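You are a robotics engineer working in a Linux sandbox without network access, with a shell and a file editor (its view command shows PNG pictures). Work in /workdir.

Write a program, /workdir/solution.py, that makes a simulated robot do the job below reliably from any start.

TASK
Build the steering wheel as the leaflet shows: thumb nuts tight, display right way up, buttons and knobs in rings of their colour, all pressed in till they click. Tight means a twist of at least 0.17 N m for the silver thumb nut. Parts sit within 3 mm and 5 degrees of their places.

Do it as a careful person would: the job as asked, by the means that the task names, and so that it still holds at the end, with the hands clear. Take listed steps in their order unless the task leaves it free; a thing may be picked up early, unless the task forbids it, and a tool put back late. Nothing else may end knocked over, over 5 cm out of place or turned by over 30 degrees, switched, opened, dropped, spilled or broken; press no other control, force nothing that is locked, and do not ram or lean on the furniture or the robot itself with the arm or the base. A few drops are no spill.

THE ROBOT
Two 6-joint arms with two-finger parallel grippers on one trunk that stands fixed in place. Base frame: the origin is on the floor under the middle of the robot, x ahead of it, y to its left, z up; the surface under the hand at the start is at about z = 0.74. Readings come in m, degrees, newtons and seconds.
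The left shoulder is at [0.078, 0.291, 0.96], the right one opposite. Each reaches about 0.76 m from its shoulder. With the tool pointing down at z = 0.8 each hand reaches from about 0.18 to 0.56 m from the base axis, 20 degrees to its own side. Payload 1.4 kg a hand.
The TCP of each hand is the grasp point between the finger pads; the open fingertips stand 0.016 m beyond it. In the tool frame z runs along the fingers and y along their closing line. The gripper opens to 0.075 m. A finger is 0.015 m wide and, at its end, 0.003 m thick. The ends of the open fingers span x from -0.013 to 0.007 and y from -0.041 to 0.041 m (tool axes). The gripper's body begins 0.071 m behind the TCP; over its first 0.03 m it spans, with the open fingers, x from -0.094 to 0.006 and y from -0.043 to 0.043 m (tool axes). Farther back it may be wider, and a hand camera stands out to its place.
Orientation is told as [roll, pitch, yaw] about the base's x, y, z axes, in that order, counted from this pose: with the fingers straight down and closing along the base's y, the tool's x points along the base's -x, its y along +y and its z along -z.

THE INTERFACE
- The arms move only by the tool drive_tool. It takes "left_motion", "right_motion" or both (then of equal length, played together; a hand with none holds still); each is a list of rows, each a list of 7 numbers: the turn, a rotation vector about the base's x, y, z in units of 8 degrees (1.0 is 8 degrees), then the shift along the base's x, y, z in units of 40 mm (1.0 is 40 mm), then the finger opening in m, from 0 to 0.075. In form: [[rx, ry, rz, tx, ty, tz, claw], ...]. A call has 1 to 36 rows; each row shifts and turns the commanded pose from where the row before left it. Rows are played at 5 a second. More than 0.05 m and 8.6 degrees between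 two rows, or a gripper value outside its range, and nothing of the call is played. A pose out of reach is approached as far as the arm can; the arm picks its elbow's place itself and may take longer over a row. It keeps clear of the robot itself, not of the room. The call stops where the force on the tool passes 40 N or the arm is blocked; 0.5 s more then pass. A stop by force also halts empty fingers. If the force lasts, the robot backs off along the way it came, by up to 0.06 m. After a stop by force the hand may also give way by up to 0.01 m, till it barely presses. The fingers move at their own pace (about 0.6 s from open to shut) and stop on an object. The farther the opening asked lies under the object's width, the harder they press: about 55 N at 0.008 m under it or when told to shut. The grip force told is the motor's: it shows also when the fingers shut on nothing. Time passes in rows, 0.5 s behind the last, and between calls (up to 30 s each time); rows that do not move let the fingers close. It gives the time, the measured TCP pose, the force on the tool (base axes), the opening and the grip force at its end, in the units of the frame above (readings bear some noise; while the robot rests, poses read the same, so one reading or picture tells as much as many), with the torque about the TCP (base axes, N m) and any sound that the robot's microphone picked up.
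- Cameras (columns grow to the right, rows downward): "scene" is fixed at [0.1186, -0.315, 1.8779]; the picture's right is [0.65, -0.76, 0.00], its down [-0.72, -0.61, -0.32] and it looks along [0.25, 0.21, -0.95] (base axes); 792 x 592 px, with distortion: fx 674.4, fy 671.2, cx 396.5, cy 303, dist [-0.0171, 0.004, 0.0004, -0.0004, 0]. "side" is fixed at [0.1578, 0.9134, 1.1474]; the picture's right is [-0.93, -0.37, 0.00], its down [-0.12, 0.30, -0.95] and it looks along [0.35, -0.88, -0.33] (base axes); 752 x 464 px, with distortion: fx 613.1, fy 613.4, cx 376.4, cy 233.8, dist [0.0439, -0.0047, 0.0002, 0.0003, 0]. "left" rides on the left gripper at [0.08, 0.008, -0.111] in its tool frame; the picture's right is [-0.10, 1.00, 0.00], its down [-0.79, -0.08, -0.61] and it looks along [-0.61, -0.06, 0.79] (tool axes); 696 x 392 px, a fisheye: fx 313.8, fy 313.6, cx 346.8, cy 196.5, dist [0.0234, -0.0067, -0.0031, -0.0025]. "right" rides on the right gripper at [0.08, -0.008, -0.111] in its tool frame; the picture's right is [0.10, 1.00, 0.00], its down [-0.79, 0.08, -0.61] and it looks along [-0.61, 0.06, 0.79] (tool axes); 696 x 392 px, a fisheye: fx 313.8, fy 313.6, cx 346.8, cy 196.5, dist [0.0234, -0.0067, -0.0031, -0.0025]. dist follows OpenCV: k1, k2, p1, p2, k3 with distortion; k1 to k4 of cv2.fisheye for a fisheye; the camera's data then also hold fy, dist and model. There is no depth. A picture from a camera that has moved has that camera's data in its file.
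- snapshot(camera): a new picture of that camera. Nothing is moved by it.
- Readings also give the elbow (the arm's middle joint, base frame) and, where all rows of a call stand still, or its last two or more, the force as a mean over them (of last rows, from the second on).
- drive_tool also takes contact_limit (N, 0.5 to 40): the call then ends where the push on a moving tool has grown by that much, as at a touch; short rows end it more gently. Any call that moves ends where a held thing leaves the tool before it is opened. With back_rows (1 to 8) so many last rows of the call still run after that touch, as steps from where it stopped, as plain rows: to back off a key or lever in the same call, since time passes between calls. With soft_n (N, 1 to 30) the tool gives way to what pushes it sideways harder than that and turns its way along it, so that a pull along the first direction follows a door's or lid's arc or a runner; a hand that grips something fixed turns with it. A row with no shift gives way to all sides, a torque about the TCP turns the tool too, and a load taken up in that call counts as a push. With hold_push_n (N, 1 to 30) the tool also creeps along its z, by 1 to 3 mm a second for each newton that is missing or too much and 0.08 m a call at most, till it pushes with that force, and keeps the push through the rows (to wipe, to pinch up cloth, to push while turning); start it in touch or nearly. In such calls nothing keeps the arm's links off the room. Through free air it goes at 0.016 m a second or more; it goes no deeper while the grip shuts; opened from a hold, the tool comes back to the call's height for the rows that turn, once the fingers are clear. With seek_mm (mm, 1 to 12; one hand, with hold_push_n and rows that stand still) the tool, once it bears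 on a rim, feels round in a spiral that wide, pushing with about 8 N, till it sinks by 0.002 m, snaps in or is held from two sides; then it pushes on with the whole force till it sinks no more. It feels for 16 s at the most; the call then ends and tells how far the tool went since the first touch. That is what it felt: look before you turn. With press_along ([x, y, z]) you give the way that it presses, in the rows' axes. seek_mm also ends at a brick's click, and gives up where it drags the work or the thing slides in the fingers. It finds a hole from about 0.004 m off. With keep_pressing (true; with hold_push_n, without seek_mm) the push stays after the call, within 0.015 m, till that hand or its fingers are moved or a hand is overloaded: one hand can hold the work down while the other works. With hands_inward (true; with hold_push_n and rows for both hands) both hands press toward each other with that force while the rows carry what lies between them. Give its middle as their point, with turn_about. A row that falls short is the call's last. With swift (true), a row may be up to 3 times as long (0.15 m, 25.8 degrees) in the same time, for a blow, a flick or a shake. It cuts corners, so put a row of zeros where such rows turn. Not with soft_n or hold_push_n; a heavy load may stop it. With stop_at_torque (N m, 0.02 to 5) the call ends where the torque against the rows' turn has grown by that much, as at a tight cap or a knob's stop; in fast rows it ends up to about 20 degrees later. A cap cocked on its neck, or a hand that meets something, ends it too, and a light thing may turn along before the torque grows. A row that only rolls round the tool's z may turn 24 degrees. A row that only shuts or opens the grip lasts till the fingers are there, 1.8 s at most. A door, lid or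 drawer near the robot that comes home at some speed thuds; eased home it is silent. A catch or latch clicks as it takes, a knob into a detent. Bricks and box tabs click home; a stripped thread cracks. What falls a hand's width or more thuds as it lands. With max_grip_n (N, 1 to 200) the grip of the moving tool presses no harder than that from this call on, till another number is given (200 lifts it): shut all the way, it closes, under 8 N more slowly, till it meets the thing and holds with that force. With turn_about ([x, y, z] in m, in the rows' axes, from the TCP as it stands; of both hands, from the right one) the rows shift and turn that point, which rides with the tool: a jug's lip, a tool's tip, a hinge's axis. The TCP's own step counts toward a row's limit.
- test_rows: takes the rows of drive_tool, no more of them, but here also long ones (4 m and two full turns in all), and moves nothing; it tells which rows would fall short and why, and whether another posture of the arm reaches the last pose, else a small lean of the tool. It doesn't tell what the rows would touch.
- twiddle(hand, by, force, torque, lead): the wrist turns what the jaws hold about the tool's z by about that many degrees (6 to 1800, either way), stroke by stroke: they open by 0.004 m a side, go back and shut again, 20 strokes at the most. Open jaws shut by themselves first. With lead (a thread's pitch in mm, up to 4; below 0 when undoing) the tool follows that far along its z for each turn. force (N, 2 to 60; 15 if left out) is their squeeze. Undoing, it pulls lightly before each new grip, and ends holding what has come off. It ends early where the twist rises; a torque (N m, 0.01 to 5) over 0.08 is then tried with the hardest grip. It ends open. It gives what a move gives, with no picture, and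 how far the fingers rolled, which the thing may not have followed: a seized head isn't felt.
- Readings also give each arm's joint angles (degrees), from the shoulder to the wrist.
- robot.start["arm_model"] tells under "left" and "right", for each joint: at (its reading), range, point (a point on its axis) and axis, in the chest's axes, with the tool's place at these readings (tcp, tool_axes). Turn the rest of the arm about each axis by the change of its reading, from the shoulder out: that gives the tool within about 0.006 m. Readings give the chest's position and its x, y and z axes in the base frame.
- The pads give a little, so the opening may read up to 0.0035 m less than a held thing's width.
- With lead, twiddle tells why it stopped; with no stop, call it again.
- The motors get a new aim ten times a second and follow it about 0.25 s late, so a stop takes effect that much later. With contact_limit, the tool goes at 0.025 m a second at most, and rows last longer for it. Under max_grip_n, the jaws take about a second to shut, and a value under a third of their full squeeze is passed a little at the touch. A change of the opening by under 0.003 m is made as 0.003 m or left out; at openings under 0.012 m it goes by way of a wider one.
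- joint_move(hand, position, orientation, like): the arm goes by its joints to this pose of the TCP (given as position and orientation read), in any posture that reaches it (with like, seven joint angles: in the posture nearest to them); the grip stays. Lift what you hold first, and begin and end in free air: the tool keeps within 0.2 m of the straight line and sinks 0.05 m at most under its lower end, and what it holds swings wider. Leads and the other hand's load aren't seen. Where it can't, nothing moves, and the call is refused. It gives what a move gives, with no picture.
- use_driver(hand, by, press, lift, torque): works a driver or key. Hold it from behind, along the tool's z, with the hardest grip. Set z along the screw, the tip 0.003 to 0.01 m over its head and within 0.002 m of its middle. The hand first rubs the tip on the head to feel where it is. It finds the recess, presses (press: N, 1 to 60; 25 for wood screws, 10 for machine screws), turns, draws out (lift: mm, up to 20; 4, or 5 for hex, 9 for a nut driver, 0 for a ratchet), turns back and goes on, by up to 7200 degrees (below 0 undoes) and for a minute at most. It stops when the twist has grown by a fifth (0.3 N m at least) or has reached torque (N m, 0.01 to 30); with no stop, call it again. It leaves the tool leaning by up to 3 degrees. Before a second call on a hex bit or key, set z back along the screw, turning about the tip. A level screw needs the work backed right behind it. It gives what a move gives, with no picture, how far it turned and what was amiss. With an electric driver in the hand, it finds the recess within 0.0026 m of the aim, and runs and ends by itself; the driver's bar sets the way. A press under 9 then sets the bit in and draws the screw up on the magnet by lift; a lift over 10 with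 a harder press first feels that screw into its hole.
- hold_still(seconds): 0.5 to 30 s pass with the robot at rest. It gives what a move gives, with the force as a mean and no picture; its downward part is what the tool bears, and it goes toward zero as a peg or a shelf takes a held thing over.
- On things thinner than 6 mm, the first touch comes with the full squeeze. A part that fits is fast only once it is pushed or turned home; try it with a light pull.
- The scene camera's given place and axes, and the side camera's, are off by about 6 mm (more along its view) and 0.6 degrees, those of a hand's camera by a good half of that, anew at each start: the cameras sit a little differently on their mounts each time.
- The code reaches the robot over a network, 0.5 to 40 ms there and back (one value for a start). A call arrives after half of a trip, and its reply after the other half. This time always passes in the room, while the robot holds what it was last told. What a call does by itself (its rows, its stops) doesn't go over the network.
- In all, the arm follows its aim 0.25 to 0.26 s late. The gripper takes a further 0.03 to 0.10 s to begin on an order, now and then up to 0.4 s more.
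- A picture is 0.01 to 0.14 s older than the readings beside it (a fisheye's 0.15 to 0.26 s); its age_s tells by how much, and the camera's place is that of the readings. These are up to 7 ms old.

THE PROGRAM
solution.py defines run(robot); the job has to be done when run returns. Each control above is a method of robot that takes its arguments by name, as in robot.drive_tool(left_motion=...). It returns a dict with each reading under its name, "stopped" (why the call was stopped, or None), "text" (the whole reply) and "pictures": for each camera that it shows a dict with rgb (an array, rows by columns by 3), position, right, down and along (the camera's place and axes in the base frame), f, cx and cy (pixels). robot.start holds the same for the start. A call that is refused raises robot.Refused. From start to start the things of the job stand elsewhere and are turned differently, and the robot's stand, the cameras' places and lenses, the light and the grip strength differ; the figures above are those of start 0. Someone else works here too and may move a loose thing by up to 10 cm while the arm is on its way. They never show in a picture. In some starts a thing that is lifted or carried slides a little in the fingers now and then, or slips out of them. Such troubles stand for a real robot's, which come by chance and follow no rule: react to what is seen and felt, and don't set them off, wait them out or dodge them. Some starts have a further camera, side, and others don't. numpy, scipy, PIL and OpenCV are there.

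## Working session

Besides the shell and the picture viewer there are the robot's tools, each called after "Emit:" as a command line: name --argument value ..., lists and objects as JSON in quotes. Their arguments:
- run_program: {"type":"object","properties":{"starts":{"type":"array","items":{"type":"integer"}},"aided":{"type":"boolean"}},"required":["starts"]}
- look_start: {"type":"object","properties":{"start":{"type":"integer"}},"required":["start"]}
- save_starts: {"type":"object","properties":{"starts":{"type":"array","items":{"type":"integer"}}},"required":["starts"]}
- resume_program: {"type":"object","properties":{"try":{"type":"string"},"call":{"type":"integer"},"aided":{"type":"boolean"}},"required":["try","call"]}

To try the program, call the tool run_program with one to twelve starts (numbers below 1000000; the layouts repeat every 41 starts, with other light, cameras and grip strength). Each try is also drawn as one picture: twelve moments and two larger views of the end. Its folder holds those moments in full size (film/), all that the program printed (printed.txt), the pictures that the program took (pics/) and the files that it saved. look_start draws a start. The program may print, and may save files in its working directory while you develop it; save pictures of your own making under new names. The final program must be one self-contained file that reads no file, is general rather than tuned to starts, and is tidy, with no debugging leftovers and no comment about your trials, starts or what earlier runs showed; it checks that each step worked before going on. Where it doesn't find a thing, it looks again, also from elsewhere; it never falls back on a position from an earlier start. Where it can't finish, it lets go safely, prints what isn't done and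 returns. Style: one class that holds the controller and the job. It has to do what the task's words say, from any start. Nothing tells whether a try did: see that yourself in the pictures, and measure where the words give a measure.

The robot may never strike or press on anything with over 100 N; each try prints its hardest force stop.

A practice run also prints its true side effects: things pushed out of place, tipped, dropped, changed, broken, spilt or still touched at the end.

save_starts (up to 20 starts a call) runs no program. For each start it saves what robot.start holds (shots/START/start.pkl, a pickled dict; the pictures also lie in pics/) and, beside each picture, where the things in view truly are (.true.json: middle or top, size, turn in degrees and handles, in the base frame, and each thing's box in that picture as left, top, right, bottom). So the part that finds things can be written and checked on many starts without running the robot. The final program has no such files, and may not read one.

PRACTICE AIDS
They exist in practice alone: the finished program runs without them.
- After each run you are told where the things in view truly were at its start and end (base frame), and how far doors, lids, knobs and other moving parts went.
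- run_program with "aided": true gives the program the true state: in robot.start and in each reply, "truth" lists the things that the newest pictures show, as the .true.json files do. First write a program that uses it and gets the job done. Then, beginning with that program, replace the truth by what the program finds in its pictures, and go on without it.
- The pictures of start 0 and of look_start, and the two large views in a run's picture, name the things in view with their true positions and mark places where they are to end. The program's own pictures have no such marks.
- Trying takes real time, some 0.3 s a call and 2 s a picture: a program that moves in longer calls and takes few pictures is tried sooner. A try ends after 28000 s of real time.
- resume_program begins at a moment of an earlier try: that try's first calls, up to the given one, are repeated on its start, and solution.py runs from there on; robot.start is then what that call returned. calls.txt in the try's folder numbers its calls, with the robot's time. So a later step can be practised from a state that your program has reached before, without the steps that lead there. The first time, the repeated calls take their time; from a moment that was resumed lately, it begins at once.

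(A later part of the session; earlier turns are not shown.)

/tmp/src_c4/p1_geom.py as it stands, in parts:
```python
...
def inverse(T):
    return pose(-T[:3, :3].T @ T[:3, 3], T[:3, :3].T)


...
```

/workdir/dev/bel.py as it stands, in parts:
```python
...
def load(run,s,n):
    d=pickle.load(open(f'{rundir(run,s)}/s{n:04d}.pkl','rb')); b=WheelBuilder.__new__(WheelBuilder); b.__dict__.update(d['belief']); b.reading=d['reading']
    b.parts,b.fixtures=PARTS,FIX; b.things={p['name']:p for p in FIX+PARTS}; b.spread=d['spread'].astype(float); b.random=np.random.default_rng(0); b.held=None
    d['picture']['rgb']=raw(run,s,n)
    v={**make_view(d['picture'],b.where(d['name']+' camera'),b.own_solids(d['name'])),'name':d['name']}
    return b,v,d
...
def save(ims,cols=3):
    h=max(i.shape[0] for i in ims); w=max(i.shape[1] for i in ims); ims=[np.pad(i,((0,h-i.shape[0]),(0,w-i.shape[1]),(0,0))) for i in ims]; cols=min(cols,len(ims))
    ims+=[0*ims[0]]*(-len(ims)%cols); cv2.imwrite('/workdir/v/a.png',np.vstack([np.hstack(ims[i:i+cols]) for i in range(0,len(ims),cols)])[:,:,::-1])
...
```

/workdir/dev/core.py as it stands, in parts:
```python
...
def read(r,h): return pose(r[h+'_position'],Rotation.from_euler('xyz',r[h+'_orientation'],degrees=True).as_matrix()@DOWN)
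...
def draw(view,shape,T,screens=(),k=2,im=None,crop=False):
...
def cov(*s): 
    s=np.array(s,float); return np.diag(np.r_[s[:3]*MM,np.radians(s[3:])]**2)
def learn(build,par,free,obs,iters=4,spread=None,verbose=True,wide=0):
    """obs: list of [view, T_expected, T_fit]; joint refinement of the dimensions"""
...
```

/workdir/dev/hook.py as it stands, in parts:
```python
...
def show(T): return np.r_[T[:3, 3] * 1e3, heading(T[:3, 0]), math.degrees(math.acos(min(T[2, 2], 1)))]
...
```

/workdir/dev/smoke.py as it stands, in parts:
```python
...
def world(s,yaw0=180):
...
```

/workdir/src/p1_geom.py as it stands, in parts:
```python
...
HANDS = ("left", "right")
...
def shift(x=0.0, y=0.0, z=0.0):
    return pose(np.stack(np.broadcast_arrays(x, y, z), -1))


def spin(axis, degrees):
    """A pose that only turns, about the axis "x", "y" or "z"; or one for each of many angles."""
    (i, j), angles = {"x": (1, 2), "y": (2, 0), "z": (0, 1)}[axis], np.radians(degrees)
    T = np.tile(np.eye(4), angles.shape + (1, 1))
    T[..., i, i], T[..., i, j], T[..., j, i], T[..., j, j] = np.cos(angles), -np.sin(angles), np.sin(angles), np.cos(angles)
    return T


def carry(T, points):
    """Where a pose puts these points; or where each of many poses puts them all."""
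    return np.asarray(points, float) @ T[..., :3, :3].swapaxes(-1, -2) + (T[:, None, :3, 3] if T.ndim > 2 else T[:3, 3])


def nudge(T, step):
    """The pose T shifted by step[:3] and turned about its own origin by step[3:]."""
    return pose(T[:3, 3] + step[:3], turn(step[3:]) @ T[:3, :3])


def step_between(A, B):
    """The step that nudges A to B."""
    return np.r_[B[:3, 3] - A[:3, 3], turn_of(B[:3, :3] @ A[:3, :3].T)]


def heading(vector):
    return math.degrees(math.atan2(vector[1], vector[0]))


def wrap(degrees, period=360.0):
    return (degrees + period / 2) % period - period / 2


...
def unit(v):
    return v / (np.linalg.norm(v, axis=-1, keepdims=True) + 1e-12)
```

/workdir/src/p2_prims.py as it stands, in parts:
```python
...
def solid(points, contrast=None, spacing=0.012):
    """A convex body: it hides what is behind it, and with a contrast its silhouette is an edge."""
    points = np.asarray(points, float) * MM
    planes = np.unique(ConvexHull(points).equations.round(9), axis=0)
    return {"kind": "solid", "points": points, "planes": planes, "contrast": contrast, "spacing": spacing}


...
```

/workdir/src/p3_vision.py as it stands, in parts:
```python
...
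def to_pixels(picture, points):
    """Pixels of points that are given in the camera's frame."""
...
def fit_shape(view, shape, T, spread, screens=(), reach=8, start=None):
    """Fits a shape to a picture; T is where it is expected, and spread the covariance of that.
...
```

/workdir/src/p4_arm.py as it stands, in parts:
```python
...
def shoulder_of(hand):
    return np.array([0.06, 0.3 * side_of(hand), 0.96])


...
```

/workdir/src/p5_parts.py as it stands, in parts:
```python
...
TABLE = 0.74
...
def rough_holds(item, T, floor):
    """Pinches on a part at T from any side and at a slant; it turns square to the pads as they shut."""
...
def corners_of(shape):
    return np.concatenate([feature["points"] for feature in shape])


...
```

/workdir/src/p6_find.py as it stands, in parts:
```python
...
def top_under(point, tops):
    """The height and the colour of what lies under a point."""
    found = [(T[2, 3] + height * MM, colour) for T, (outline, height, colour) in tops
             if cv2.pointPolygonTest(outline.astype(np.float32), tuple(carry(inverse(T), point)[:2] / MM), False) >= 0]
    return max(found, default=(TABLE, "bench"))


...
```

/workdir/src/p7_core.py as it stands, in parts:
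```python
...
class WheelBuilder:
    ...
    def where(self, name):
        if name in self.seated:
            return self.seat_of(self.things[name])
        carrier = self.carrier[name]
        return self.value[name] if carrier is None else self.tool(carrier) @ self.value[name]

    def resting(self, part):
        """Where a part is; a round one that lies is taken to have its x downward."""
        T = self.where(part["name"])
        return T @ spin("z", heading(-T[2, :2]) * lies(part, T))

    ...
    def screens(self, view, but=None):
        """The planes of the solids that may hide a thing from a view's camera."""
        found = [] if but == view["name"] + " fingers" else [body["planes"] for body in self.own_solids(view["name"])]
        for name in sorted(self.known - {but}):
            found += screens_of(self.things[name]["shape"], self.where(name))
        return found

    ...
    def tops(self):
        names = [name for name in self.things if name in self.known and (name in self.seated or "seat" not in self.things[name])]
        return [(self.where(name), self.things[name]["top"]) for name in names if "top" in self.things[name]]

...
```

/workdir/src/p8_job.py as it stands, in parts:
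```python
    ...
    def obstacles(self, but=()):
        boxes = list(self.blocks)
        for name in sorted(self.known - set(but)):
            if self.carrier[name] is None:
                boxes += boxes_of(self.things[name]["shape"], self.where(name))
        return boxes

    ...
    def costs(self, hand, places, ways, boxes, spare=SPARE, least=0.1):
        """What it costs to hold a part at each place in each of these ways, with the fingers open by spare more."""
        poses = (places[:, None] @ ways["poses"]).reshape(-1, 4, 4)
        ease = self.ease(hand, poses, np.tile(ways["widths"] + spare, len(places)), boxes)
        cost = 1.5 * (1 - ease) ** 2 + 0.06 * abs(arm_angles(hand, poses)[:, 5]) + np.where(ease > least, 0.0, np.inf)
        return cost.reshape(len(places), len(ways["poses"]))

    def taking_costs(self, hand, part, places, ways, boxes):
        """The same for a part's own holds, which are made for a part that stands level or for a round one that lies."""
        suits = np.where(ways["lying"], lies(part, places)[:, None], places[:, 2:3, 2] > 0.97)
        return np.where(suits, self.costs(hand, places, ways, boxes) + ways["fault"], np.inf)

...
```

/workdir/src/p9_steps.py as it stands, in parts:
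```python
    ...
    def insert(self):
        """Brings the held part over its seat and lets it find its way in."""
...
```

View /workdir/start0/pics/000_scene.png

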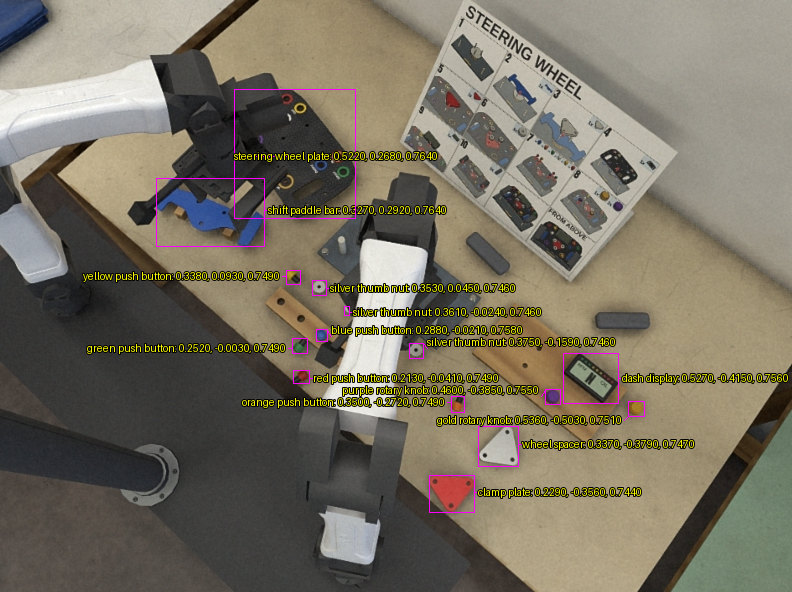

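View /workdir/v/leaf.png

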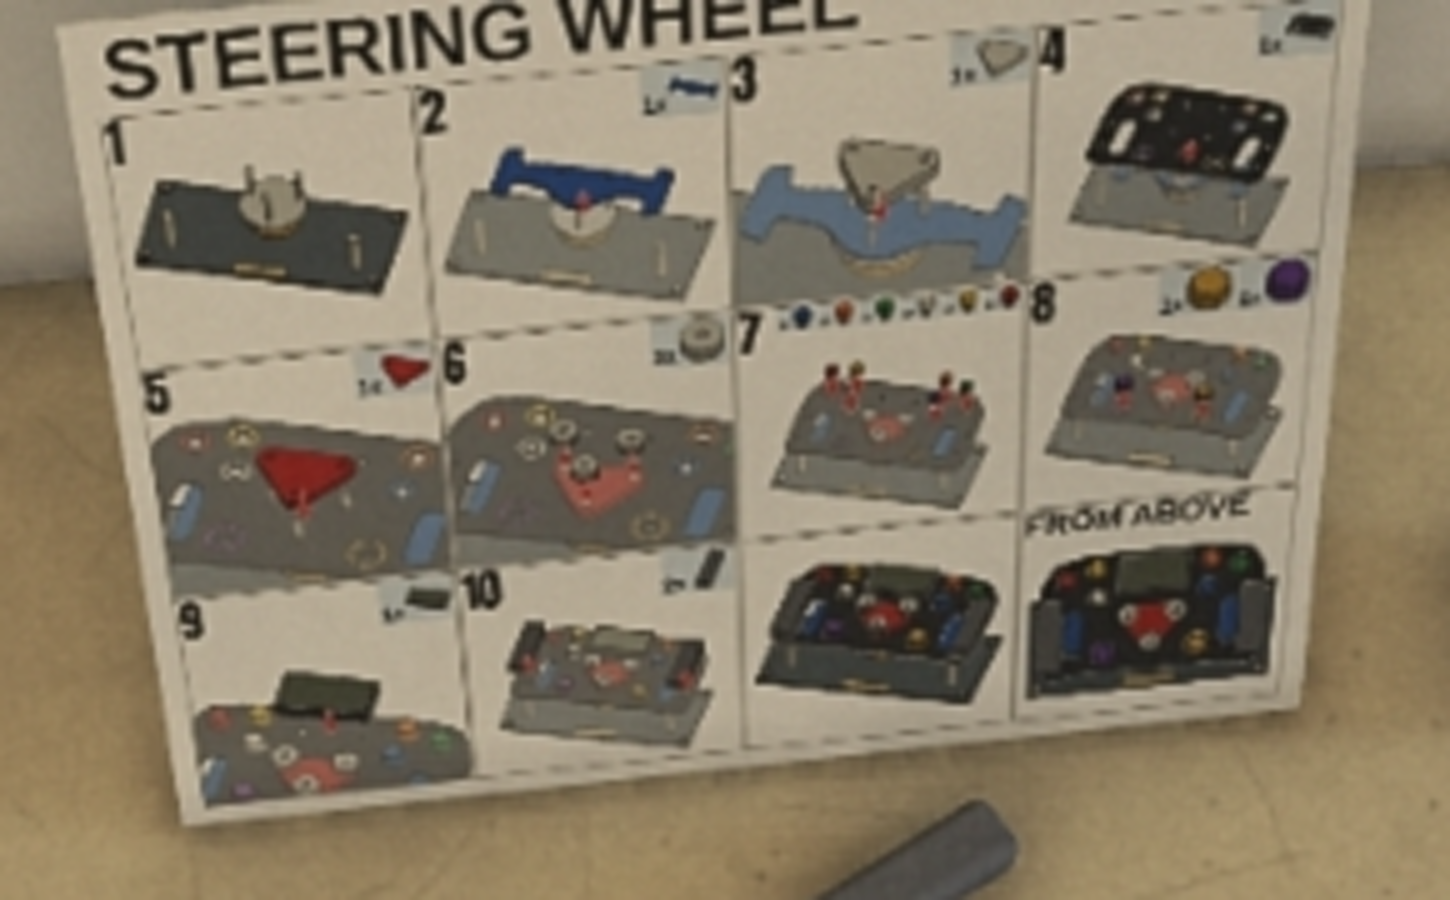

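```bash
cd /workdir && cat > dev/p6.py <<'E'
import sys; sys.path.insert(0,'/workdir/dev'); A=sys.argv[1:]; sys.argv=sys.argv[:1]
exec(open('/workdir/dev/smoke.py').read().split("if __name__")[0])
_log=open('/dev/null','w')
for s in (map(int,A) if A else range(41)):
    b=world(s); out=[]
    for p in b.parts:
        n=p['name']
        if n not in b.known: out.append(n+' UNKNOWN'); continue
        T=b.resting(p); ob=b.obstacles([n])
        c=min(b.taking_costs(h,p,T[None],p['holds'],ob).min() for h in HANDS)
        if c<1.7: continue
        r=np.inf
        if 'core' in p:
            W=rough_holds(p,T,top_under(T[:3,3],b.tops())[0]); r=min((b.costs(h,T[None],W,ob)[0]+W['fault']).min() for h in HANDS)
        h=min(HANDS,key=lambda h:np.linalg.norm(T[:3,3]-shoulder_of(h))); o=(T[:3,3]-shoulder_of(h))[:2]
        out.append(f"{n}{'*' if T[2,3]>.7505 and p['kind'] in('display','grip','knob') else ''} R{np.linalg.norm(o)*1e3:.0f} a{abs(wrap(heading(T[:3,0])-heading(o),180)):.0f} t{show(T)[4]:.0f} {c:.1f}/{r:.1f}")
    print(s,'; '.join(out),flush=True)
E
time python dev/p6.py
```

```text
0 
1 orange button R145 a4 t90 inf/1.2
2 right grip R697 a70 t0 inf/inf
3 red button R283 a65 t73 inf/0.4; left grip R498 a8 t0 inf/3.2
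4 red button R367 a14 t73 inf/0.5; right grip R651 a53 t0 inf/0.9
5 white button R287 a80 t90 inf/inf; blue button R355 a48 t90 inf/0.4
6 yellow button R280 a88 t90 inf/0.5; red button R346 a35 t73 inf/0.4
7 left grip R626 a60 t0 inf/0.5; right grip R582 a79 t0 inf/1.7
8 white button R202 a50 t90 inf/0.2; orange button R147 a90 t90 inf/0.4
9 left grip R746 a86 t0 inf/inf; right grip R851 a29 t0 inf/inf
10 left grip R615 a79 t0 inf/0.9
11 blue button R388 a68 t90 inf/0.2; gold knob R711 a86 t0 inf/inf; left grip R681 a66 t0 inf/inf
12 right grip R493 a13 t0 inf/3.5
13 clamp plate R731 a74 t0 inf/inf; left grip R721 a41 t0 inf/inf
14 white button R363 a50 t90 inf/0.1; display R652 a49 t0 inf/1.0
15 left grip R639 a82 t0 inf/1.6
16 yellow button R393 a87 t90 inf/0.1; left grip R696 a49 t0 inf/inf; right grip R699 a78 t0 inf/inf
17 
18 right grip R614 a73 t0 inf/0.8
19 left grip R653 a67 t0 inf/1.8
20 
21 orange button R141 a89 t90 inf/0.4; left grip R606 a80 t0 inf/0.8
22 
23 display R587 a78 t0 inf/0.6Traceback (most recent call last):
  File "/workdir/dev/p6.py", line 14, in <module>
    W=rough_holds(p,T,top_under(T[:3,3],b.tops())[0]); r=min((b.costs(h,T[None],W,ob)[0]+W['fault']).min() for h in HANDS)
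                                                         ~~~^^^^^^^^^^^^^^^^^^^^^^^^^^^^^^^^^^^^^^^^^^^^^^^^^^^^^^^^^^^^^^
  File "/workdir/dev/p6.py", line 14, in <genexpr>
    W=rough_holds(p,T,top_under(T[:3,3],b.tops())[0]); r=min((b.costs(h,T[None],W,ob)[0]+W['fault']).min() for h in HANDS)
                                                             ~~~~~~~~~~~~~~~~~~~~~~~~~~~~~~~~~~~~~~~~~~~^^
    return umr_minimum(a, axis, None, out, keepdims, initial, where)
ValueError: zero-size array to reduction operation minimum which has no identity

real	0m13.184s
user	0m12.222s
sys	0m1.047s
```

```bash
cd /workdir && sed -i 's/+W\[.fault.\]).min() for/+W["fault"]).min(initial=np.inf) for/; s/if c<1.7: continue/if c<(1.7 if n!="display" else .6): continue/' dev/p6.py && python dev/p6.py 2 $(seq 23 40); python dev/p6.py $(seq 0 22) | grep -o "^[0-9]* \|display[^;]*" | tr '\n' ' '
```

```text
2 display* R586 a80 t0 0.8/inf; right grip R697 a70 t0 inf/inf
23 display R587 a78 t0 inf/0.6
24 blue button R271 a25 t90 inf/inf; red button R227 a28 t73 inf/0.3; green button R341 a47 t90 inf/inf; right grip UNKNOWN
25 
26 display* R637 a81 t0 inf/inf; left grip R691 a20 t0 inf/1.7
27 display R684 a65 t0 inf/inf
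28 
29 display R650 a67 t0 1.1/1.5; right grip UNKNOWN
30 display R656 a35 t0 0.6/0.8
31 left grip R616 a85 t0 inf/1.1
32 left grip R693 a89 t0 inf/inf
33 
34 
35 display* R646 a57 t0 0.7/inf; left grip R676 a1 t0 inf/0.8
36 
37 yellow button R336 a43 t90 inf/0.4; orange button R144 a5 t90 inf/0.4; green button R355 a43 t90 inf/inf
38 red button R363 a81 t73 inf/0.5; display* R656 a74 t0 inf/inf; left grip R726 a40 t0 inf/inf
39 display* R641 a68 t0 inf/inf
40 display* R656 a78 t0 inf/inf; left grip R658 a55 t0 inf/1.4; right grip R697 a35 t0 inf/inf
0  1  2  display* R586 a80 t0 0.8/inf 3  4  5  6  7  8  9  display R697 a30 t0 1.5/1.9 10  11  12  13  14  display R652 a49 t0 inf/1.0 15  16  17  18  19  20  21  22  
```

```bash
cd /workdir && for s in 13 11 27 40; do echo "--- $s"; grep -A12 "plan_drag" runs/020_start$s/log.txt | grep "plan_drag\|hold_push\|limit': 4\|spot" | sed 's/  */ /g; s/\[ /[/g' | cut -c1-150 | head -22; done
```

```text
--- 13
[19] plan_drag -> right tool [749 -572 760 -105 20 60] move [-60.6 35. 0. ] from [772 -582 740 84 0] to [712 -547 740 84 0]
[25] d r n8 t48 {'contact_limit': 4} F [-3.4 1.2 1.6] tz 0.02 w0.0 g44 
[26] d r n20 t53 {'hold_push_n': 3} F [4.3 -4.3 4.1] tz 0.09 w0.0 g44 
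[31] plan_drag -> right tool [731 -560 762 60 20 -50] move [-67.6 18.1 0. ] from [752 -570 740 84 0] to [685 -552 740 84 0]
[37] d r n9 t74 {'contact_limit': 4} F [-3.7 1.8 2. ] tz -0.05 w0.0 g39 
[38] d r n21 t78 {'hold_push_n': 3} F [3.5 -0.8 3. ] tz -0.03 w0.0 g39 
[43] plan_drag -> right tool [684 -543 763 60 0 -40] move [-49.5 49.5 0. ] from [699 -556 740 82 0] to [650 -507 740 82 0]
[49] d r n9 t98 {'contact_limit': 4} F [-3.8 0.9 0.8] tz 0.01 w0.0 g40 
[50] d r n21 t103 {'hold_push_n': 3} F [1.6 -1.4 3.5] tz 0.02 w0.0 g40 
[53] spot r clamp plate 0.97 p0.97 e1.02 r0 [661 -518 740 84 0] | true [645 -517 744] y84 t0 bel-true [24.2 -1.8 0. ] y84 t0
--- 11
[19] plan_drag -> right tool [745 -488 776 -105 10 50] move [-67.6 18.1 0. ] from [757 -489 748 16 0] to [689 -471 748 16 0]
[25] d r n9 t51 {'contact_limit': 4} F [-3.2 1.2 1.7] tz 0.01 w0.0 g36 
[26] d r n21 t55 {'hold_push_n': 3} F [-0.5 -0.7 5.3] tz 0.0 w0.0 g36 
[29] spot r gold knob 0.72 p0.86 e0.67 r0 [720 -493 748 17 0] | true [729 -502 751] y88 t90 bel-true [-9.4 9.4 0. ] y17 t0
[35] plan_drag -> right tool [685 -55 784 75 20 -40] move [-49.5 -49.5 0. ] from [700 -31 747 -88 42] to [664 -87 747 -120 42]
[40] spot r right grip 0.53 p0.70 e0.53 r1 [694 -29 747 -89 42] 
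[42] plan_drag -> right tool [688 -64 784 105 30 -40] move [-49.5 -49.5 0. ] from [702 -31 747 -86 42] to [667 -87 747 -119 42]
[48] d r n9 t103 {'contact_limit': 4} F [-3.4 -0.9 0.9] tz -0.02 w0.0 g39 
[49] d r n21 t107 {'hold_push_n': 3} F [0.8 2.3 0.1] tz -0.13 w0.0 g0 row 18: the force on the tool passed its limit at 43 N (the readings are from af
[54] plan_drag -> right tool [685 -56 784 75 20 -40] move [-49.5 -49.5 0. ] from [699 -31 747 -87 42] to [664 -87 747 -119 42]
[60] d r n9 t130 {'contact_limit': 4} F [-4.1 -1.7 1.2] tz -0.04 w0.0 g37 
[61] d r n20 t134 {'hold_push_n': 3} F [1.9 0.6 -1.3] tz -0.14 w0.0 g0 row 17: the force on the tool passed its limit at 43 N (the readings are from a
[66] plan_drag -> right tool [683 -66 784 -60 10 40] move [-43.3 -25. 0. ] from [695 -31 747 -87 42] to [667 -64 747 -121 42]
[72] d r n8 t154 {'contact_limit': 4} F [-4.1 -2.1 0.6] tz 0.01 w0.0 g39 
[73] d r n16 t158 {'hold_push_n': 3} F [14.2 6.9 5.8] tz -0.09 w0.0 g39 
--- 27
[19] plan_drag -> right tool [739 -230 778 105 0 -40] move [-60.6 -35. 0. ] from [763 -251 748 -61 0] to [715 -262 748 -4 0]
[25] d r n8 t48 {'contact_limit': 4} F [-3.7 0.3 2.5] tz 0.03 w0.0 g36 
[26] d r n20 t53 {'hold_push_n': 3} F [2.9 1.4 4.3] tz -0.02 w0.0 g36 
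[31] spot r display 0.41 p0.58 e0.40 r0 [718 -278 748 148 0] | true [703 -288 752] y149 t22 bel-true [15.2 9.9 -0. ] y148 t0
--- 40
[19] plan_drag -> right tool [682 -400 784 -90 0 30] move [-67.6 -18.1 0. ] from [692 -428 752 -88 0] to [647 -428 752 -26 0]
[25] d r n8 t47 {'contact_limit': 4} F [-4.1 1.1 2.9] tz -0.03 w0.0 g41 
[26] d r n21 t52 {'hold_push_n': 3} F [1.9 -1.5 3.7] tz -0.04 w0.0 g40 
[29] spot r display 0.77 p0.77 e0.99 r-1 [692 -426 751 -89 0] | true [702 -426 756] y-89 t0 bel-true [-10.3 0.1 -0.6] y-89 t0
[35] plan_drag -> right tool [681 -404 784 -75 10 30] move [-67.6 -18.1 0. ] from [690 -427 751 -89 0] to [646 -427 751 -27 0]
[41] d r n9 t78 {'contact_limit': 4} F [3.3 -2.4 3.1] tz 0.02 w0.0 g40 row 8: TOUCH 
[42] d r n21 t83 {'hold_push_n': 3} F [0.2 -0.1 5. ] tz -0.01 w0.0 g39 
[45] spot r display 0.76 p0.77 e0.99 r-1 [690 -425 751 -89 0] | true [699 -426 756] y-90 t0 bel-true [-9.4 0.9 -0.9] y-89 t0
[51] plan_drag -> right tool [678 -399 783 -90 0 30] move [-67.6 -18.1 0. ] from [687 -426 751 -89 0] to [642 -427 751 -27 0]
[57] d r n9 t110 {'contact_limit': 4} F [1.8 -0.7 1.6] tz 0.02 w0.0 g41 row 9: TOUCH 
[58] d r n21 t115 {'hold_push_n': 3} F [0.2 0. 6.6] tz -0.06 w0.0 g42 
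[61] spot r display 0.74 p0.75 e0.98 r-1 [689 -426 751 -90 1] | true [698 -428 756] y-91 t0 bel-true [-9.2 2. -1.3] y-90 t1
[67] plan_drag -> right tool [677 -404 784 -75 10 30] move [-67.6 -18.1 0. ] from [685 -428 751 -91 1] to [642 -428 751 -27 1]
[73] d r n9 t142 {'contact_limit': 4} F [-2.2 0.6 3.5] tz -0.03 w0.0 g35 row 9: TOUCH 
[74] d r n22 t147 {'hold_push_n': 3} F [0.2 -0.5 4.8] tz 0.01 w0.0 g36 
[77] spot r display 0.66 p0.67 e0.98 r-1 [689 -427 750 -89 1] | true [695 -428 756] y-91 t0 bel-true [-6.2 1.3 -1.5] y-89 t1
[142] plan_drag -> right tool [677 -403 785 -30 30 20] move [-67.6 -18.1 0. ] from [683 -428 751 -90 1] to [639 -429 751 -27 1]
[148] d r n8 t272 {'contact_limit': 4} F [4.5 -1.1 0.2] tz 0.02 w0.0 g39 row 8: TOUCH 
[149] d r n22 t277 {'hold_push_n': 3} F [1.6 0.1 1.3] tz -0.01 w0.0 g39 
[152] spot r display 0.73 p0.74 e0.98 r-1 [686 -423 750 -88 1] | true [692 -427 756] y-91 t0 bel-true [-5.6 3.6 -1.7] y-88 t1
[158] plan_drag -> right tool [676 -400 785 -30 30 20] move [-67.6 -18.1 0. ] from [683 -425 751 -89 1] to [638 -425 751 -26 1]
[164] d r n9 t303 {'contact_limit': 4} F [-0.5 0.2 0.7] tz 0.02 w0.0 g38 row 7: TOUCH 
```

```bash
cd /workdir && dev/M 020 2 17 19 39 41 47 53 cols=3 w=520
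```

```text
(no output)
```

View /workdir/v/a.png

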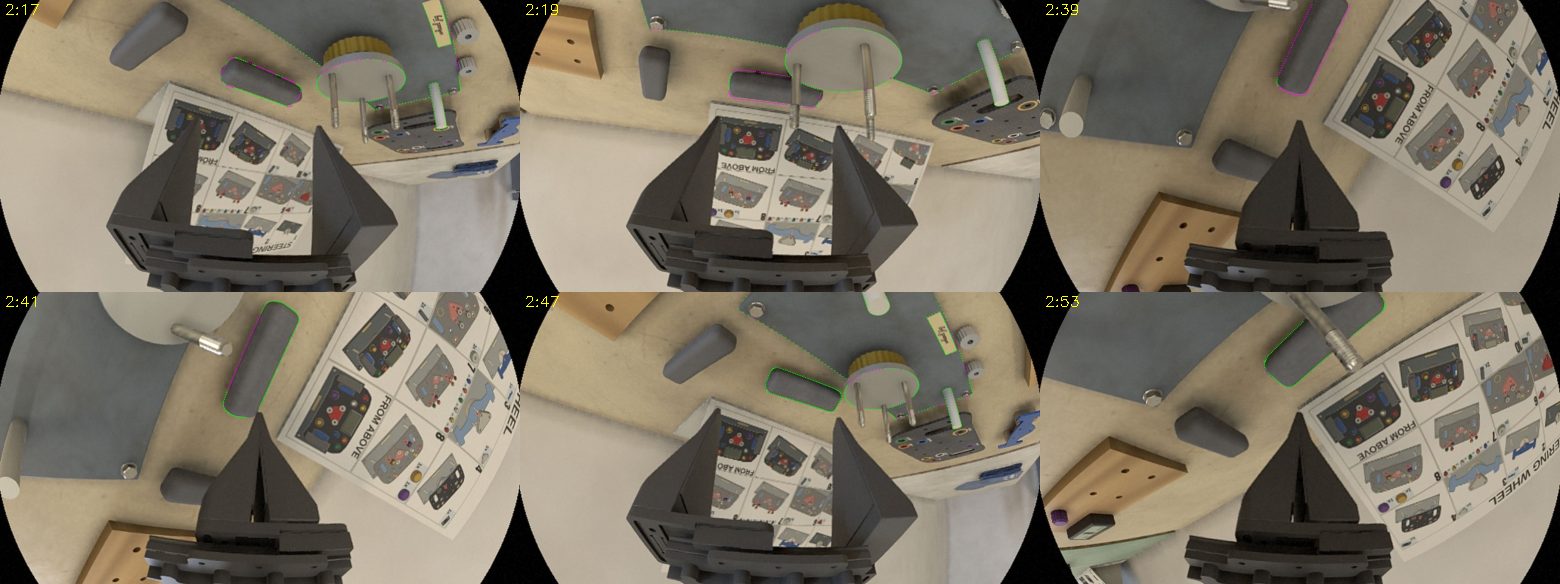

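```bash
cd /workdir && dev/M 020 11 33 46 52 58 70 29 cols=3 w=520; dev/L 020 11 29 34 150 | cut -c1-140
```

```text
[29] spot r gold knob 0.72 p0.86 e0.67 r0 [720 -493 748 17 0] | true [729 -502 751] y88 t90 bel-true [-9.4 9.4 0.] y17 t0
[30] d r n12 t66 F [-4.3 1. 0.] tz 0.03 w74.9 g0 
[31] see r gold knob ok 0.85/0.86 n75 [6.3 8.4 1.1 0.2 -0.5 -2.5] sd [4.7 5.6 5.3 0.5 0.8 6.2] | true [729 -502 751] y88 t90 bel-true [-6.8 
[31] plan -> right cost 2.09 tool [716 -487 767 -15 48 0] rel pitch 48 w22.0 relay
[31] ==== right grip aside t66
[31] plan -> None
[32] d r n20 t72 F [0.5 -0.1 0.] tz -0.03 w74.9 g0 
[33] see r jig ok 0.85/0.85 n296 [0.2 -0.3 0.3 -0. -0.2 -0.1] sd [3.9 4.4 4.3 0.4 0.7 0.6] 
[33] spot r right grip 0.52 p0.71 e0.45 r1 [695 -29 747 -89 42] 
[34] d r n12 t76 F [3.6 1.3 0.6] tz 0.03 w74.9 g0 
```

View /workdir/v/a.png

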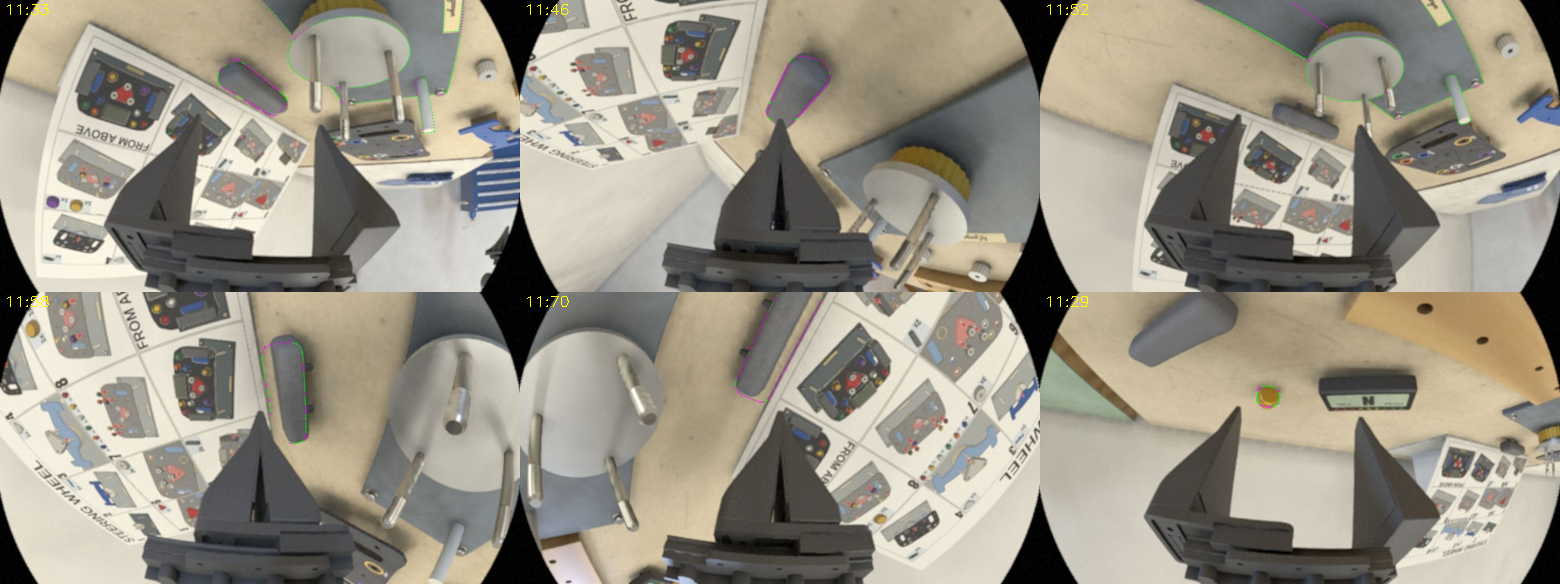

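```bash
cd /workdir && cat dev/bel.py; grep -h "grip" runs/020_start*/log.txt | grep "spot" | awk '{print $3,$6,$7,$8,$9}' | sort | awk '{printf "%s; ", $0}' | cut -c1-2500
```

```text
from core import *
import os,functools
PARTS=make_parts(); FIX=make_fixtures()
@functools.lru_cache(None)
def picmap(d):
    a=sorted(int(os.path.basename(f)[1:5]) for f in glob.glob(d+'/s[0-9]*.pkl'))
    b=sorted((int(os.path.basename(f).split('_')[0]),f) for f in glob.glob(d+'/pics/*.png') if not os.path.basename(f).startswith('000_'))
    return dict(zip(a,[f for _,f in b[len(b)-len(a):]]))
def rundir(run,s): return glob.glob(f'/workdir/runs/*{run}_start{s}')[0]
def raw(run,s,n): return cv2.imread(picmap(rundir(run,s))[n])[:,:,::-1].copy()
def load(run,s,n):
    d=pickle.load(open(f'{rundir(run,s)}/s{n:04d}.pkl','rb')); b=WheelBuilder.__new__(WheelBuilder); b.__dict__.update(d['belief']); b.reading=d['reading']
    b.parts,b.fixtures=PARTS,FIX; b.things={p['name']:p for p in FIX+PARTS}; b.spread=d['spread'].astype(float); b.random=np.random.default_rng(0); b.held=None
    d['picture']['rgb']=raw(run,s,n)
    v={**make_view(d['picture'],b.where(d['name']+' camera'),b.own_solids(d['name'])),'name':d['name']}
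    return b,v,d
def rect(v,T,x0,x1,y0,y1,k=3):
    X,Y=np.meshgrid(np.arange(x0,x1,1/k),np.arange(y1,y0,-1/k))
    P=carry(T,np.stack([X,Y,0*X],-1)*MM); px=to_pixels(v['picture'],carry(inverse(v['camera']),P))
    return cv2.remap(v['picture']['rgb'],px[...,0].astype(np.float32),px[...,1].astype(np.float32),cv2.INTER_CUBIC)
def grid(im,x0,x1,y0,y1,k=3,step=20):
    im=im.copy()
    for x in range(int(np.ceil(x0/step))*step,x1,step): cv2.line(im,(int((x-x0)*k),0),(int((x-x0)*k),8),(255,255,0)); cv2.putText(im,str(x),(int((x-x0)*k)-10,20),0,.35,(255,255,0))
    for y in range(int(np.ceil(y0/step))*step,y1,step): cv2.line(im,(0,int((y1-y)*k)),(8,int((y1-y)*k)),(255,255,0)); cv2.putText(im,str(y),(10,int((y1-y)*k)+4),0,.35,(255,255,0))
    return im
def save(ims,cols=3):
    h=max(i.shape[0] for i in ims); w=max(i.shape[1] for i in ims); ims=[np.pad(i,((0,h-i.shape[0]),(0,w-i.shape[1]),(0,0))) for i in ims]; cols=min(cols,len(ims))
    ims+=[0*ims[0]]*(-len(ims)%cols); cv2.imwrite('/workdir/v/a.png',np.vstack([np.hstack(ims[i:i+cols]) for i in range(0,len(ims),cols)])[:,:,::-1])
def crop(im,x0,y0,x1,y1,z,g=.6): return cv2.resize((255*(im[y0:y1,x0:x1]/255.)**g).astype(np.uint8),None,fx=z,fy=z,interpolation=cv2.INTER_CUBIC)
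l 0.57 p0.69 e0.66 r1; l 0.62 p0.76 e0.62 r0; l 0.69 p0.91 e0.52 r0; l 0.71 p0.87 e0.64 r0; l 0.75 p0.92 e0.64 r0; l 0.79 p0.92 e0.72 r0; l 0.80 p0.90 e0.77 r0; l 0.81 p0.87 e0.86 r0; r 0.47 p0.70 e0.35 r1; r 0.48 p0.70 e0.36 r1; r 0.49 p0.54 e0.83 r0; r 0.52 p0.65 e0.58 r1; r 0.52 p0.71 e0.45 r1; r 0.53 p0.70 e0.53 r1; r 0.54 p0.74 e0.45 r1; r 0.55 p0.74 e0.48 r1; r 0.56 p0.71 e0.59 r0; r 0.57 p0.78 e0.46 r1; r 0.58 p0.71 e0.63 r1; r 0.58 p0.72 e0.62 r1; r 0.58 p0.73 e0.59 r0; r 0.59 p0.78 e0.52 r1; r 0.60 p0.72 e0.67 r1; r 0.60 p0.80 e0.50 r1; r 0.65 p0.76 e0.70 r1; r 0.66 p0.77 e0.71 r1; r 0.66 p0.77 e0.72 r1; r 0.67 p0.77 e0.74 r1; r 0.67 p0.78 e0.71 r1; r 0.70 p0.80 e0.75 r1; r 0.70 p0.83 e0.69 r1; r 0.74 p0.84 e0.77 r1; r 0.75 p0.77 e0.93 r1; r 0.75 p0.78 e0.93 r1; r 0.76 p0.78 e0.93 r1; r 0.76 p0.83 e0.82 r1; r 0.77 p0.85 e0.81 r1; r 0.78 p0.85 e0.83 r1; r 0.80 p0.85 e0.88 r1; r 0.80 p0.90 e0.76 r0; r 0.80 p0.92 e0.74 r0; s 0.68 p0.79 e0.74 r0; s 0.69 p0.74 e0.88 r0; s 0.72 p0.81 e0.77 r0; s 0.72 p0.82 e0.77 r0; s 0.73 p0.80 e0.84 r0; s 0.73 p0.87 e0.68 r0; s 0.74 p0.86 e0.71 r0; s 0.75 p0.83 e0.81 r0; s 0.77 p0.84 e0.83 r0; s 0.77 p0.85 e0.82 r0; s 0.77 p0.86 e0.79 r0; s 0.77 p0.87 e0.76 r0; s 0.78 p0.87 e0.79 r0; s 0.78 p0.87 e0.80 r0; s 0.79 p0.88 e0.80 r0; s 0.80 p0.89 e0.79 r0; s 0.80 p0.89 e0.80 r0; s 0.80 p0.91 e0.76 r0; s 0.81 p0.86 e0.89 r0; s 0.81 p0.89 e0.82 r0; s 0.81 p0.90 e0.82 r0; s 0.82 p0.90 e0.81 r0; s 0.90 p0.95 e0.91 r0; s 1.01 p1.06 e0.90 r-1; 
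```

```bash
cd /workdir/dev && cat > g6.py <<'E'
from bel import *
import re
L=[]
for f in sorted(glob.glob('/workdir/runs/020_start*/log.txt')):
    s=int(f.split('start')[1].split('/')[0])
    for l in open(f):
        m=re.match(r'\[(\d+)\]\s+see (\w) (\w+ grip) ok.*? n(\d+)',l)
        if m and m[2] in 'lr': L.append((s,int(m[1]),m[3]))
print(len(L)); pickle.dump(L,open('gripviews.pkl','wb'))
ims=[]
for s,n,name in [x for x in L if x[0] in (4,16,35,40)][:24:1]:
    try: b,v,d=load('020',s,n)
    except Exception as e: continue
    T=b.where(name); px=to_pixels(v['picture'],carry(inverse(v['camera']),carry(T,corners_of(b.things[name]['shape'])))); c=(px.min(0)+px.max(0))/2; w=int(np.ptp(px,axis=0).max()*1.25)
    im=cv2.getRectSubPix(v['picture']['rgb'],(w,w),tuple(map(float,c))); im=cv2.resize((255*(im/255.)**.6).astype(np.uint8),(250,250),interpolation=cv2.INTER_CUBIC); cv2.putText(im,f'{s}:{n}',(4,14),0,.5,(255,255,0)); ims.append(im)
save(ims,6)
E
python g6.py
```

```text
76
```

View /workdir/v/a.png

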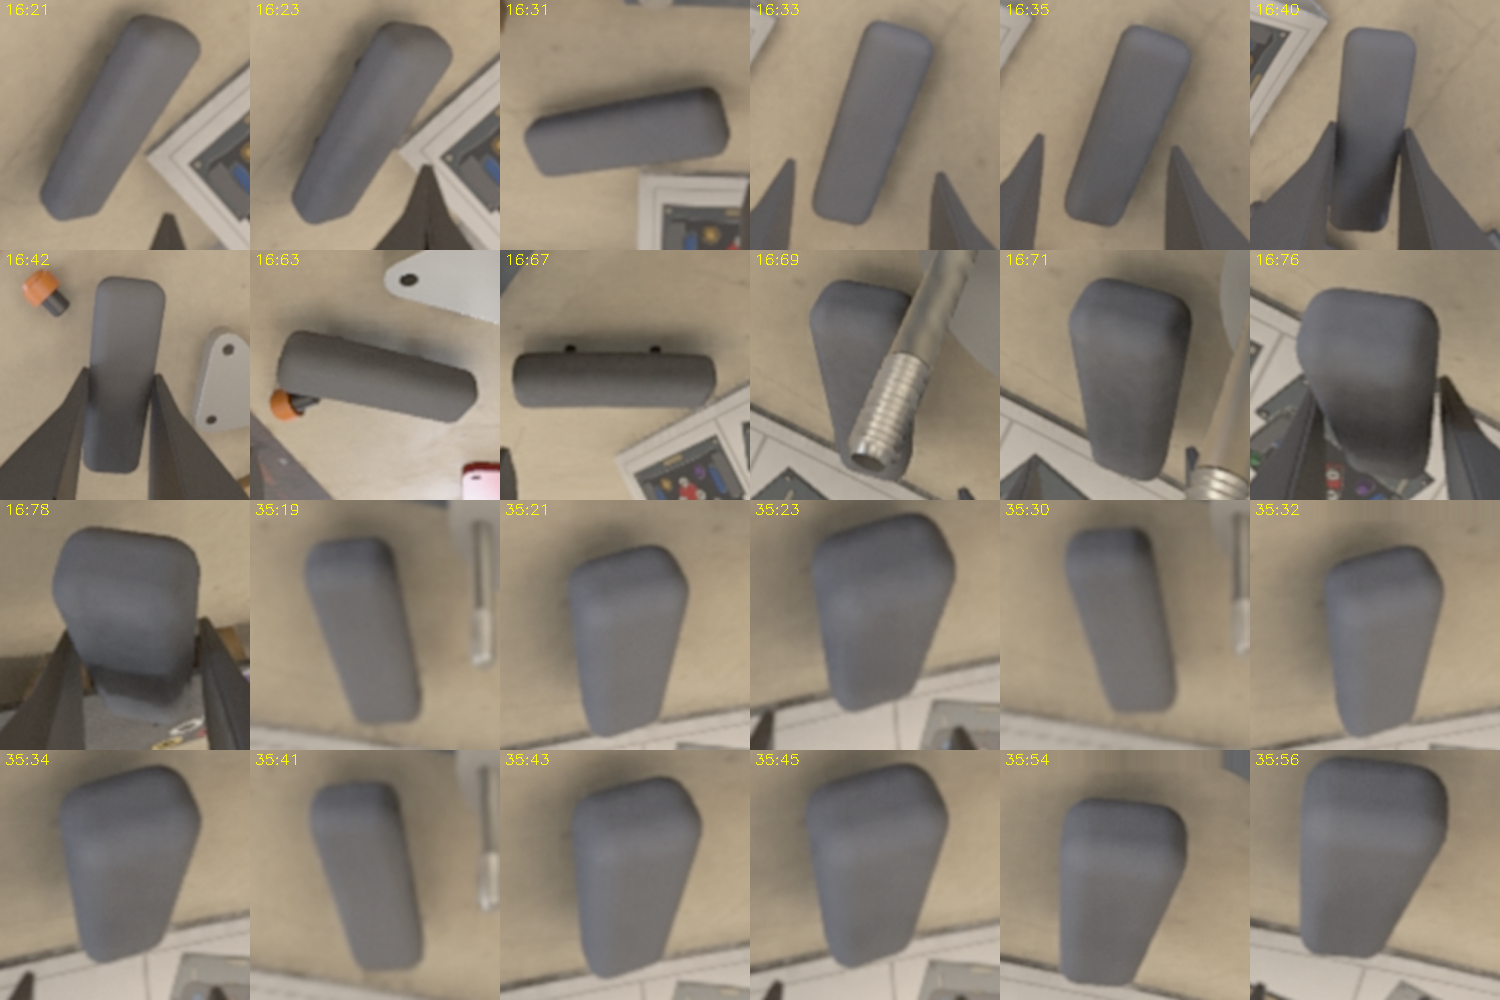

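```bash
cd /workdir/dev && grep -h -B14 "plan_load" ../runs/020_start{4,16,35,40}/log.txt | grep "plan_load\|see . .* grip" | sed 's/  */ /g' | cut -c1-130 | grep -A1 grip | head -20; cat > g7.py <<'E'
from bel import *
import re
def build(p):
    dirs=unit(np.array([(1,0,0),(0,1,0),(0,0,1),(1,1,1),*itertools.permutations((0.87,0.5,0))]))
    pts=[]
    for sx,sy,sz in itertools.product((1,-1),repeat=3):
        r=np.array([p['rx'],p['ry'],p['rz']]) if sz>0 else np.array([p['rx'],p['ry'],p['rb']])
        pts.append((dirs*r+(np.array([p['hx'],p['hy'],p['hz']])-r))*(sx,sy,sz)+(0,0,p['hz']))
    return [solid(np.concatenate(pts),((-1.5,0,0.7),(1.2,1.2,1.2)),0.008)]
obs=[]
for f in sorted(glob.glob('/workdir/runs/020_start*/log.txt')):
    s=int(f.split('start')[1].split('/')[0]); touched=set(); cur=None
    for l in open(f):
        m=re.match(r'\[(\d+)\] ==== (\w+ \w+)',l)
        if m: cur=m[2]
        if 'hold_push' in l or "limit': 8" in l: touched.add(cur)
        m=re.match(r'\[(\d+)\]\s+(see|spot) ([lr]) (\w+ grip)',l)
        if m and m[4] not in touched and m[4]==cur:
            n=int(m[1]); 
            if obs and obs[-1][4]==(s,n): continue
            b,v,d=load('020',s,n)
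            if m[4] not in b.value: continue
            T=b.where(m[4]); c=carry(T,(0,0,.01)); T=shift(c[0],c[1],TABLE+.008)@spin('z',heading(T[:3,0])); sp=cov(12,12,4,1,1,6)
            sh=build(dict(hx=46,hy=14,hz=10,rx=7,ry=7,rz=7,rb=7)); rng=np.random.default_rng(0)
            fits=[fit_shape(v,sh,T,sp,b.screens(v,m[4]),12,nudge(T,st)) for st in [np.zeros(6),*rng.multivariate_normal(np.zeros(6),sp/2,14)]]
            F=max(fits,key=lambda f:f['share']*(f['count']>40))
            if F['count']>60 and F['share']>.45: obs.append([v,T,F['pose'],sp,(s,n),F['share']])
print([(o[4],round(o[5],2)) for o in obs])
p=dict(hx=46,hy=14,hz=10,rx=7,ry=7,rz=7,rb=7)
O=[o[:4] for o in obs]
learn(build,p,list(p),O,iters=9,wide=3)
print([round(fit_shape(o[0],build(p),o[1],o[3],(),4,o[2])['share'],2) for o in O]); print(np.array([step_between(o[1],o[2])[2]*1e3 for o in O]).round(1))
ims=[cv2.resize(draw(o[0],build(p),o[2],k=3,crop=500),(250,250),interpolation=cv2.INTER_AREA) for o in O[:24]]; save(ims,6)
E
python g7.py
```

```text
[70] see r right grip ok 0.67/0.67 n128 [-0.3 -1.2 0.2 0.1 -0. -0.3] sd [1.1 1. 0.9 0.3 0.3 0.6] 
[72] see r right grip ok 0.61/0.64 n182 [-1.5 -7.2 4.2 -0.1 -0. -0.5] sd [3.2 4.3 4.9 0.4 0.7 0.6] 
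[74] see r right grip ok 0.59/0.61 n201 [-1.8 -1. -0.2 0.1 0.3 0.3] sd [2. 1.7 2.9 0.3 0.5 0.3] 
[79] see r right grip ok WIDE 0.77/0.86 n180 [-5. 3.5 -3.7 -5.2 7.8 0.3] sd [3.3 3.5 3.9 6.8 6.1 4.8] 
[79] plan_load -> sqTrue w28.6 place [ 454 -468 748 0 0] tool [ 453 -470 775 0 37 9]
--
[31] see r left grip ok 0.82/0.82 n134 [-0.7 -2.5 1.5 -0.1 -0.3 -0.6] sd [1. 1.1 0.9 0.3 0.3 0.6] 
[33] see r left grip ok 0.77/0.77 n161 [ 0.9 -1.2 2.4 -0. -0.1 0.2] sd [3.6 5. 5.8 0.5 0.7 0.7] 
[35] see r left grip ok 0.76/0.76 n184 [-1.1 -1. -0. -0. 0.3 -0.2] sd [2. 2.5 3.7 0.5 0.5 0.4] 
[40] see r left grip ok 0.88 n135 [-1.3 1.6 1.1 5. 2.7 2.1] sd [1.3 1.4 1.4 2.4 2. 2. ] 
[40] plan_load -> sqTrue w27.5 place [ 382 -198 748 140 0] tool [ 382 -198 774 -39 -6 1]
[67] see l right grip ok 0.48/0.54 n129 [-3.2 -0.4 0.8 0.1 -0.1 -0.4] sd [1. 0.8 0.7 0.3 0.3 0.5] 
[69] see l right grip ok 0.57/0.57 n120 [ 1.8 -3.9 1.4 -0.4 -0.3 -0.2] sd [3.6 4.8 5.7 0.5 0.7 0.7] 
[71] see l right grip ok 0.64/0.64 n204 [-1.3 1.5 0.9 -0.1 0.4 0.2] sd [2.3 2.6 3.6 0.4 0.5 0.4] 
[76] see l right grip ok 0.64/0.71 n210 [-1.3 1.3 2.3 0.5 2.4 2.9] sd [1.5 1.5 1.5 2.2 2.7 2.2] 
[76] plan_load -> sqFalse w31.4 place [ 472 270 748 -160 0] tool [463 264 769 20 38 16]
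--
[52] see r left grip NO 0.31/0.32 n88 [-0.2 0.2 -0.7 0. 0.1 -0.1] sd [0.8 1.1 0.6 0.3 0.2 0.4] 
[54] see r left grip ok 0.78/0.78 n202 [ 2.7 1.4 3.8 0.1 -0.3 0.6] sd [3.1 4. 4.6 0.5 0.6 0.7] 
[56] see r left grip ok 0.78/0.79 n213 [-1.5 -1.3 -4. -0.2 0.5 -0. ] sd [1.5 1.5 2.3 0.4 0.3 0.2] 
[((11, 33), 0.61), ((11, 35), 0.55), ((11, 37), 0.69), ((11, 40), 0.7), ((11, 42), 0.5), ((11, 44), 0.84), ((11, 46), 0.85), ((16, 17), 0.75), ((16, 19), 0.72), ((16, 21), 0.79), ((16, 23), 0.78), ((16, 65), 0.72), ((16, 67), 0.75), ((16, 69), 0.77), ((16, 71), 0.86), ((2, 17), 0.88), ((2, 19), 0.89), ((2, 39), 0.75), ((2, 41), 0.8), ((35, 17), 0.78), ((35, 19), 0.81), ((35, 21), 0.7), ((35, 23), 0.74), ((4, 68), 0.79), ((4, 70), 0.83), ((4, 72), 0.83), ((4, 74), 0.83), ((40, 81), 0.85), ((40, 83), 0.84), ((40, 85), 0.87), ((40, 90), 0.88), ((40, 92), 0.83), ((40, 94), 0.88), ((40, 99), 0.86), ((40, 101), 0.83), ((40, 103), 0.84), ((40, 108), 0.88), ((40, 112), 0.77), ((40, 117), 0.89), ((40, 119), 0.81), ((40, 121), 0.82), ((40, 123), 0.86), ((9, 34), 0.92), ((9, 36), 0.91), ((9, 38), 0.9), ((9, 40), 0.76)]
rms,share [0.504 0.785] min share 0.35
hx=46.46(0.22) hy=14.05(0.08) hz=8.91(0.08) rx=5.70(0.18) ry=6.03(0.18) rz=6.35(0.21) rb=3.33(0.24)
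[0.59, 0.53, 0.69, 0.67, 0.44, 0.84, 0.81, 0.77, 0.77, 0.79, 0.78, 0.7, 0.78, 0.7, 0.83, 0.86, 0.73, 0.78, 0.78, 0.77, 0.8, 0.7, 0.75, 0.77, 0.82, 0.85, 0.84, 0.85, 0.83, 0.85, 0.88, 0.83, 0.87, 0.85, 0.84, 0.84, 0.88, 0.8, 0.89, 0.82, 0.82, 0.86, 0.93, 0.91, 0.9, 0.73]
[-1.2 -1.   1.1 -1.7  1.7  0.1  2.3  0.2  2.2 -0.5 -2.3 -1.1  2.5  1.4
  0.7 -1.7  2.   0.3 -3.7  1.  -0.1  2.4 -3.4 -1.9  0.8  3.9 -2.  -1.6
  0.4 -1.6 -8.2  1.2 -1.4 -1.8  3.9 -2.4 -0.   9.1  4.5 -1.7 -1.3 -5.1
  3.1  4.7 -0.1 -1. ]
```

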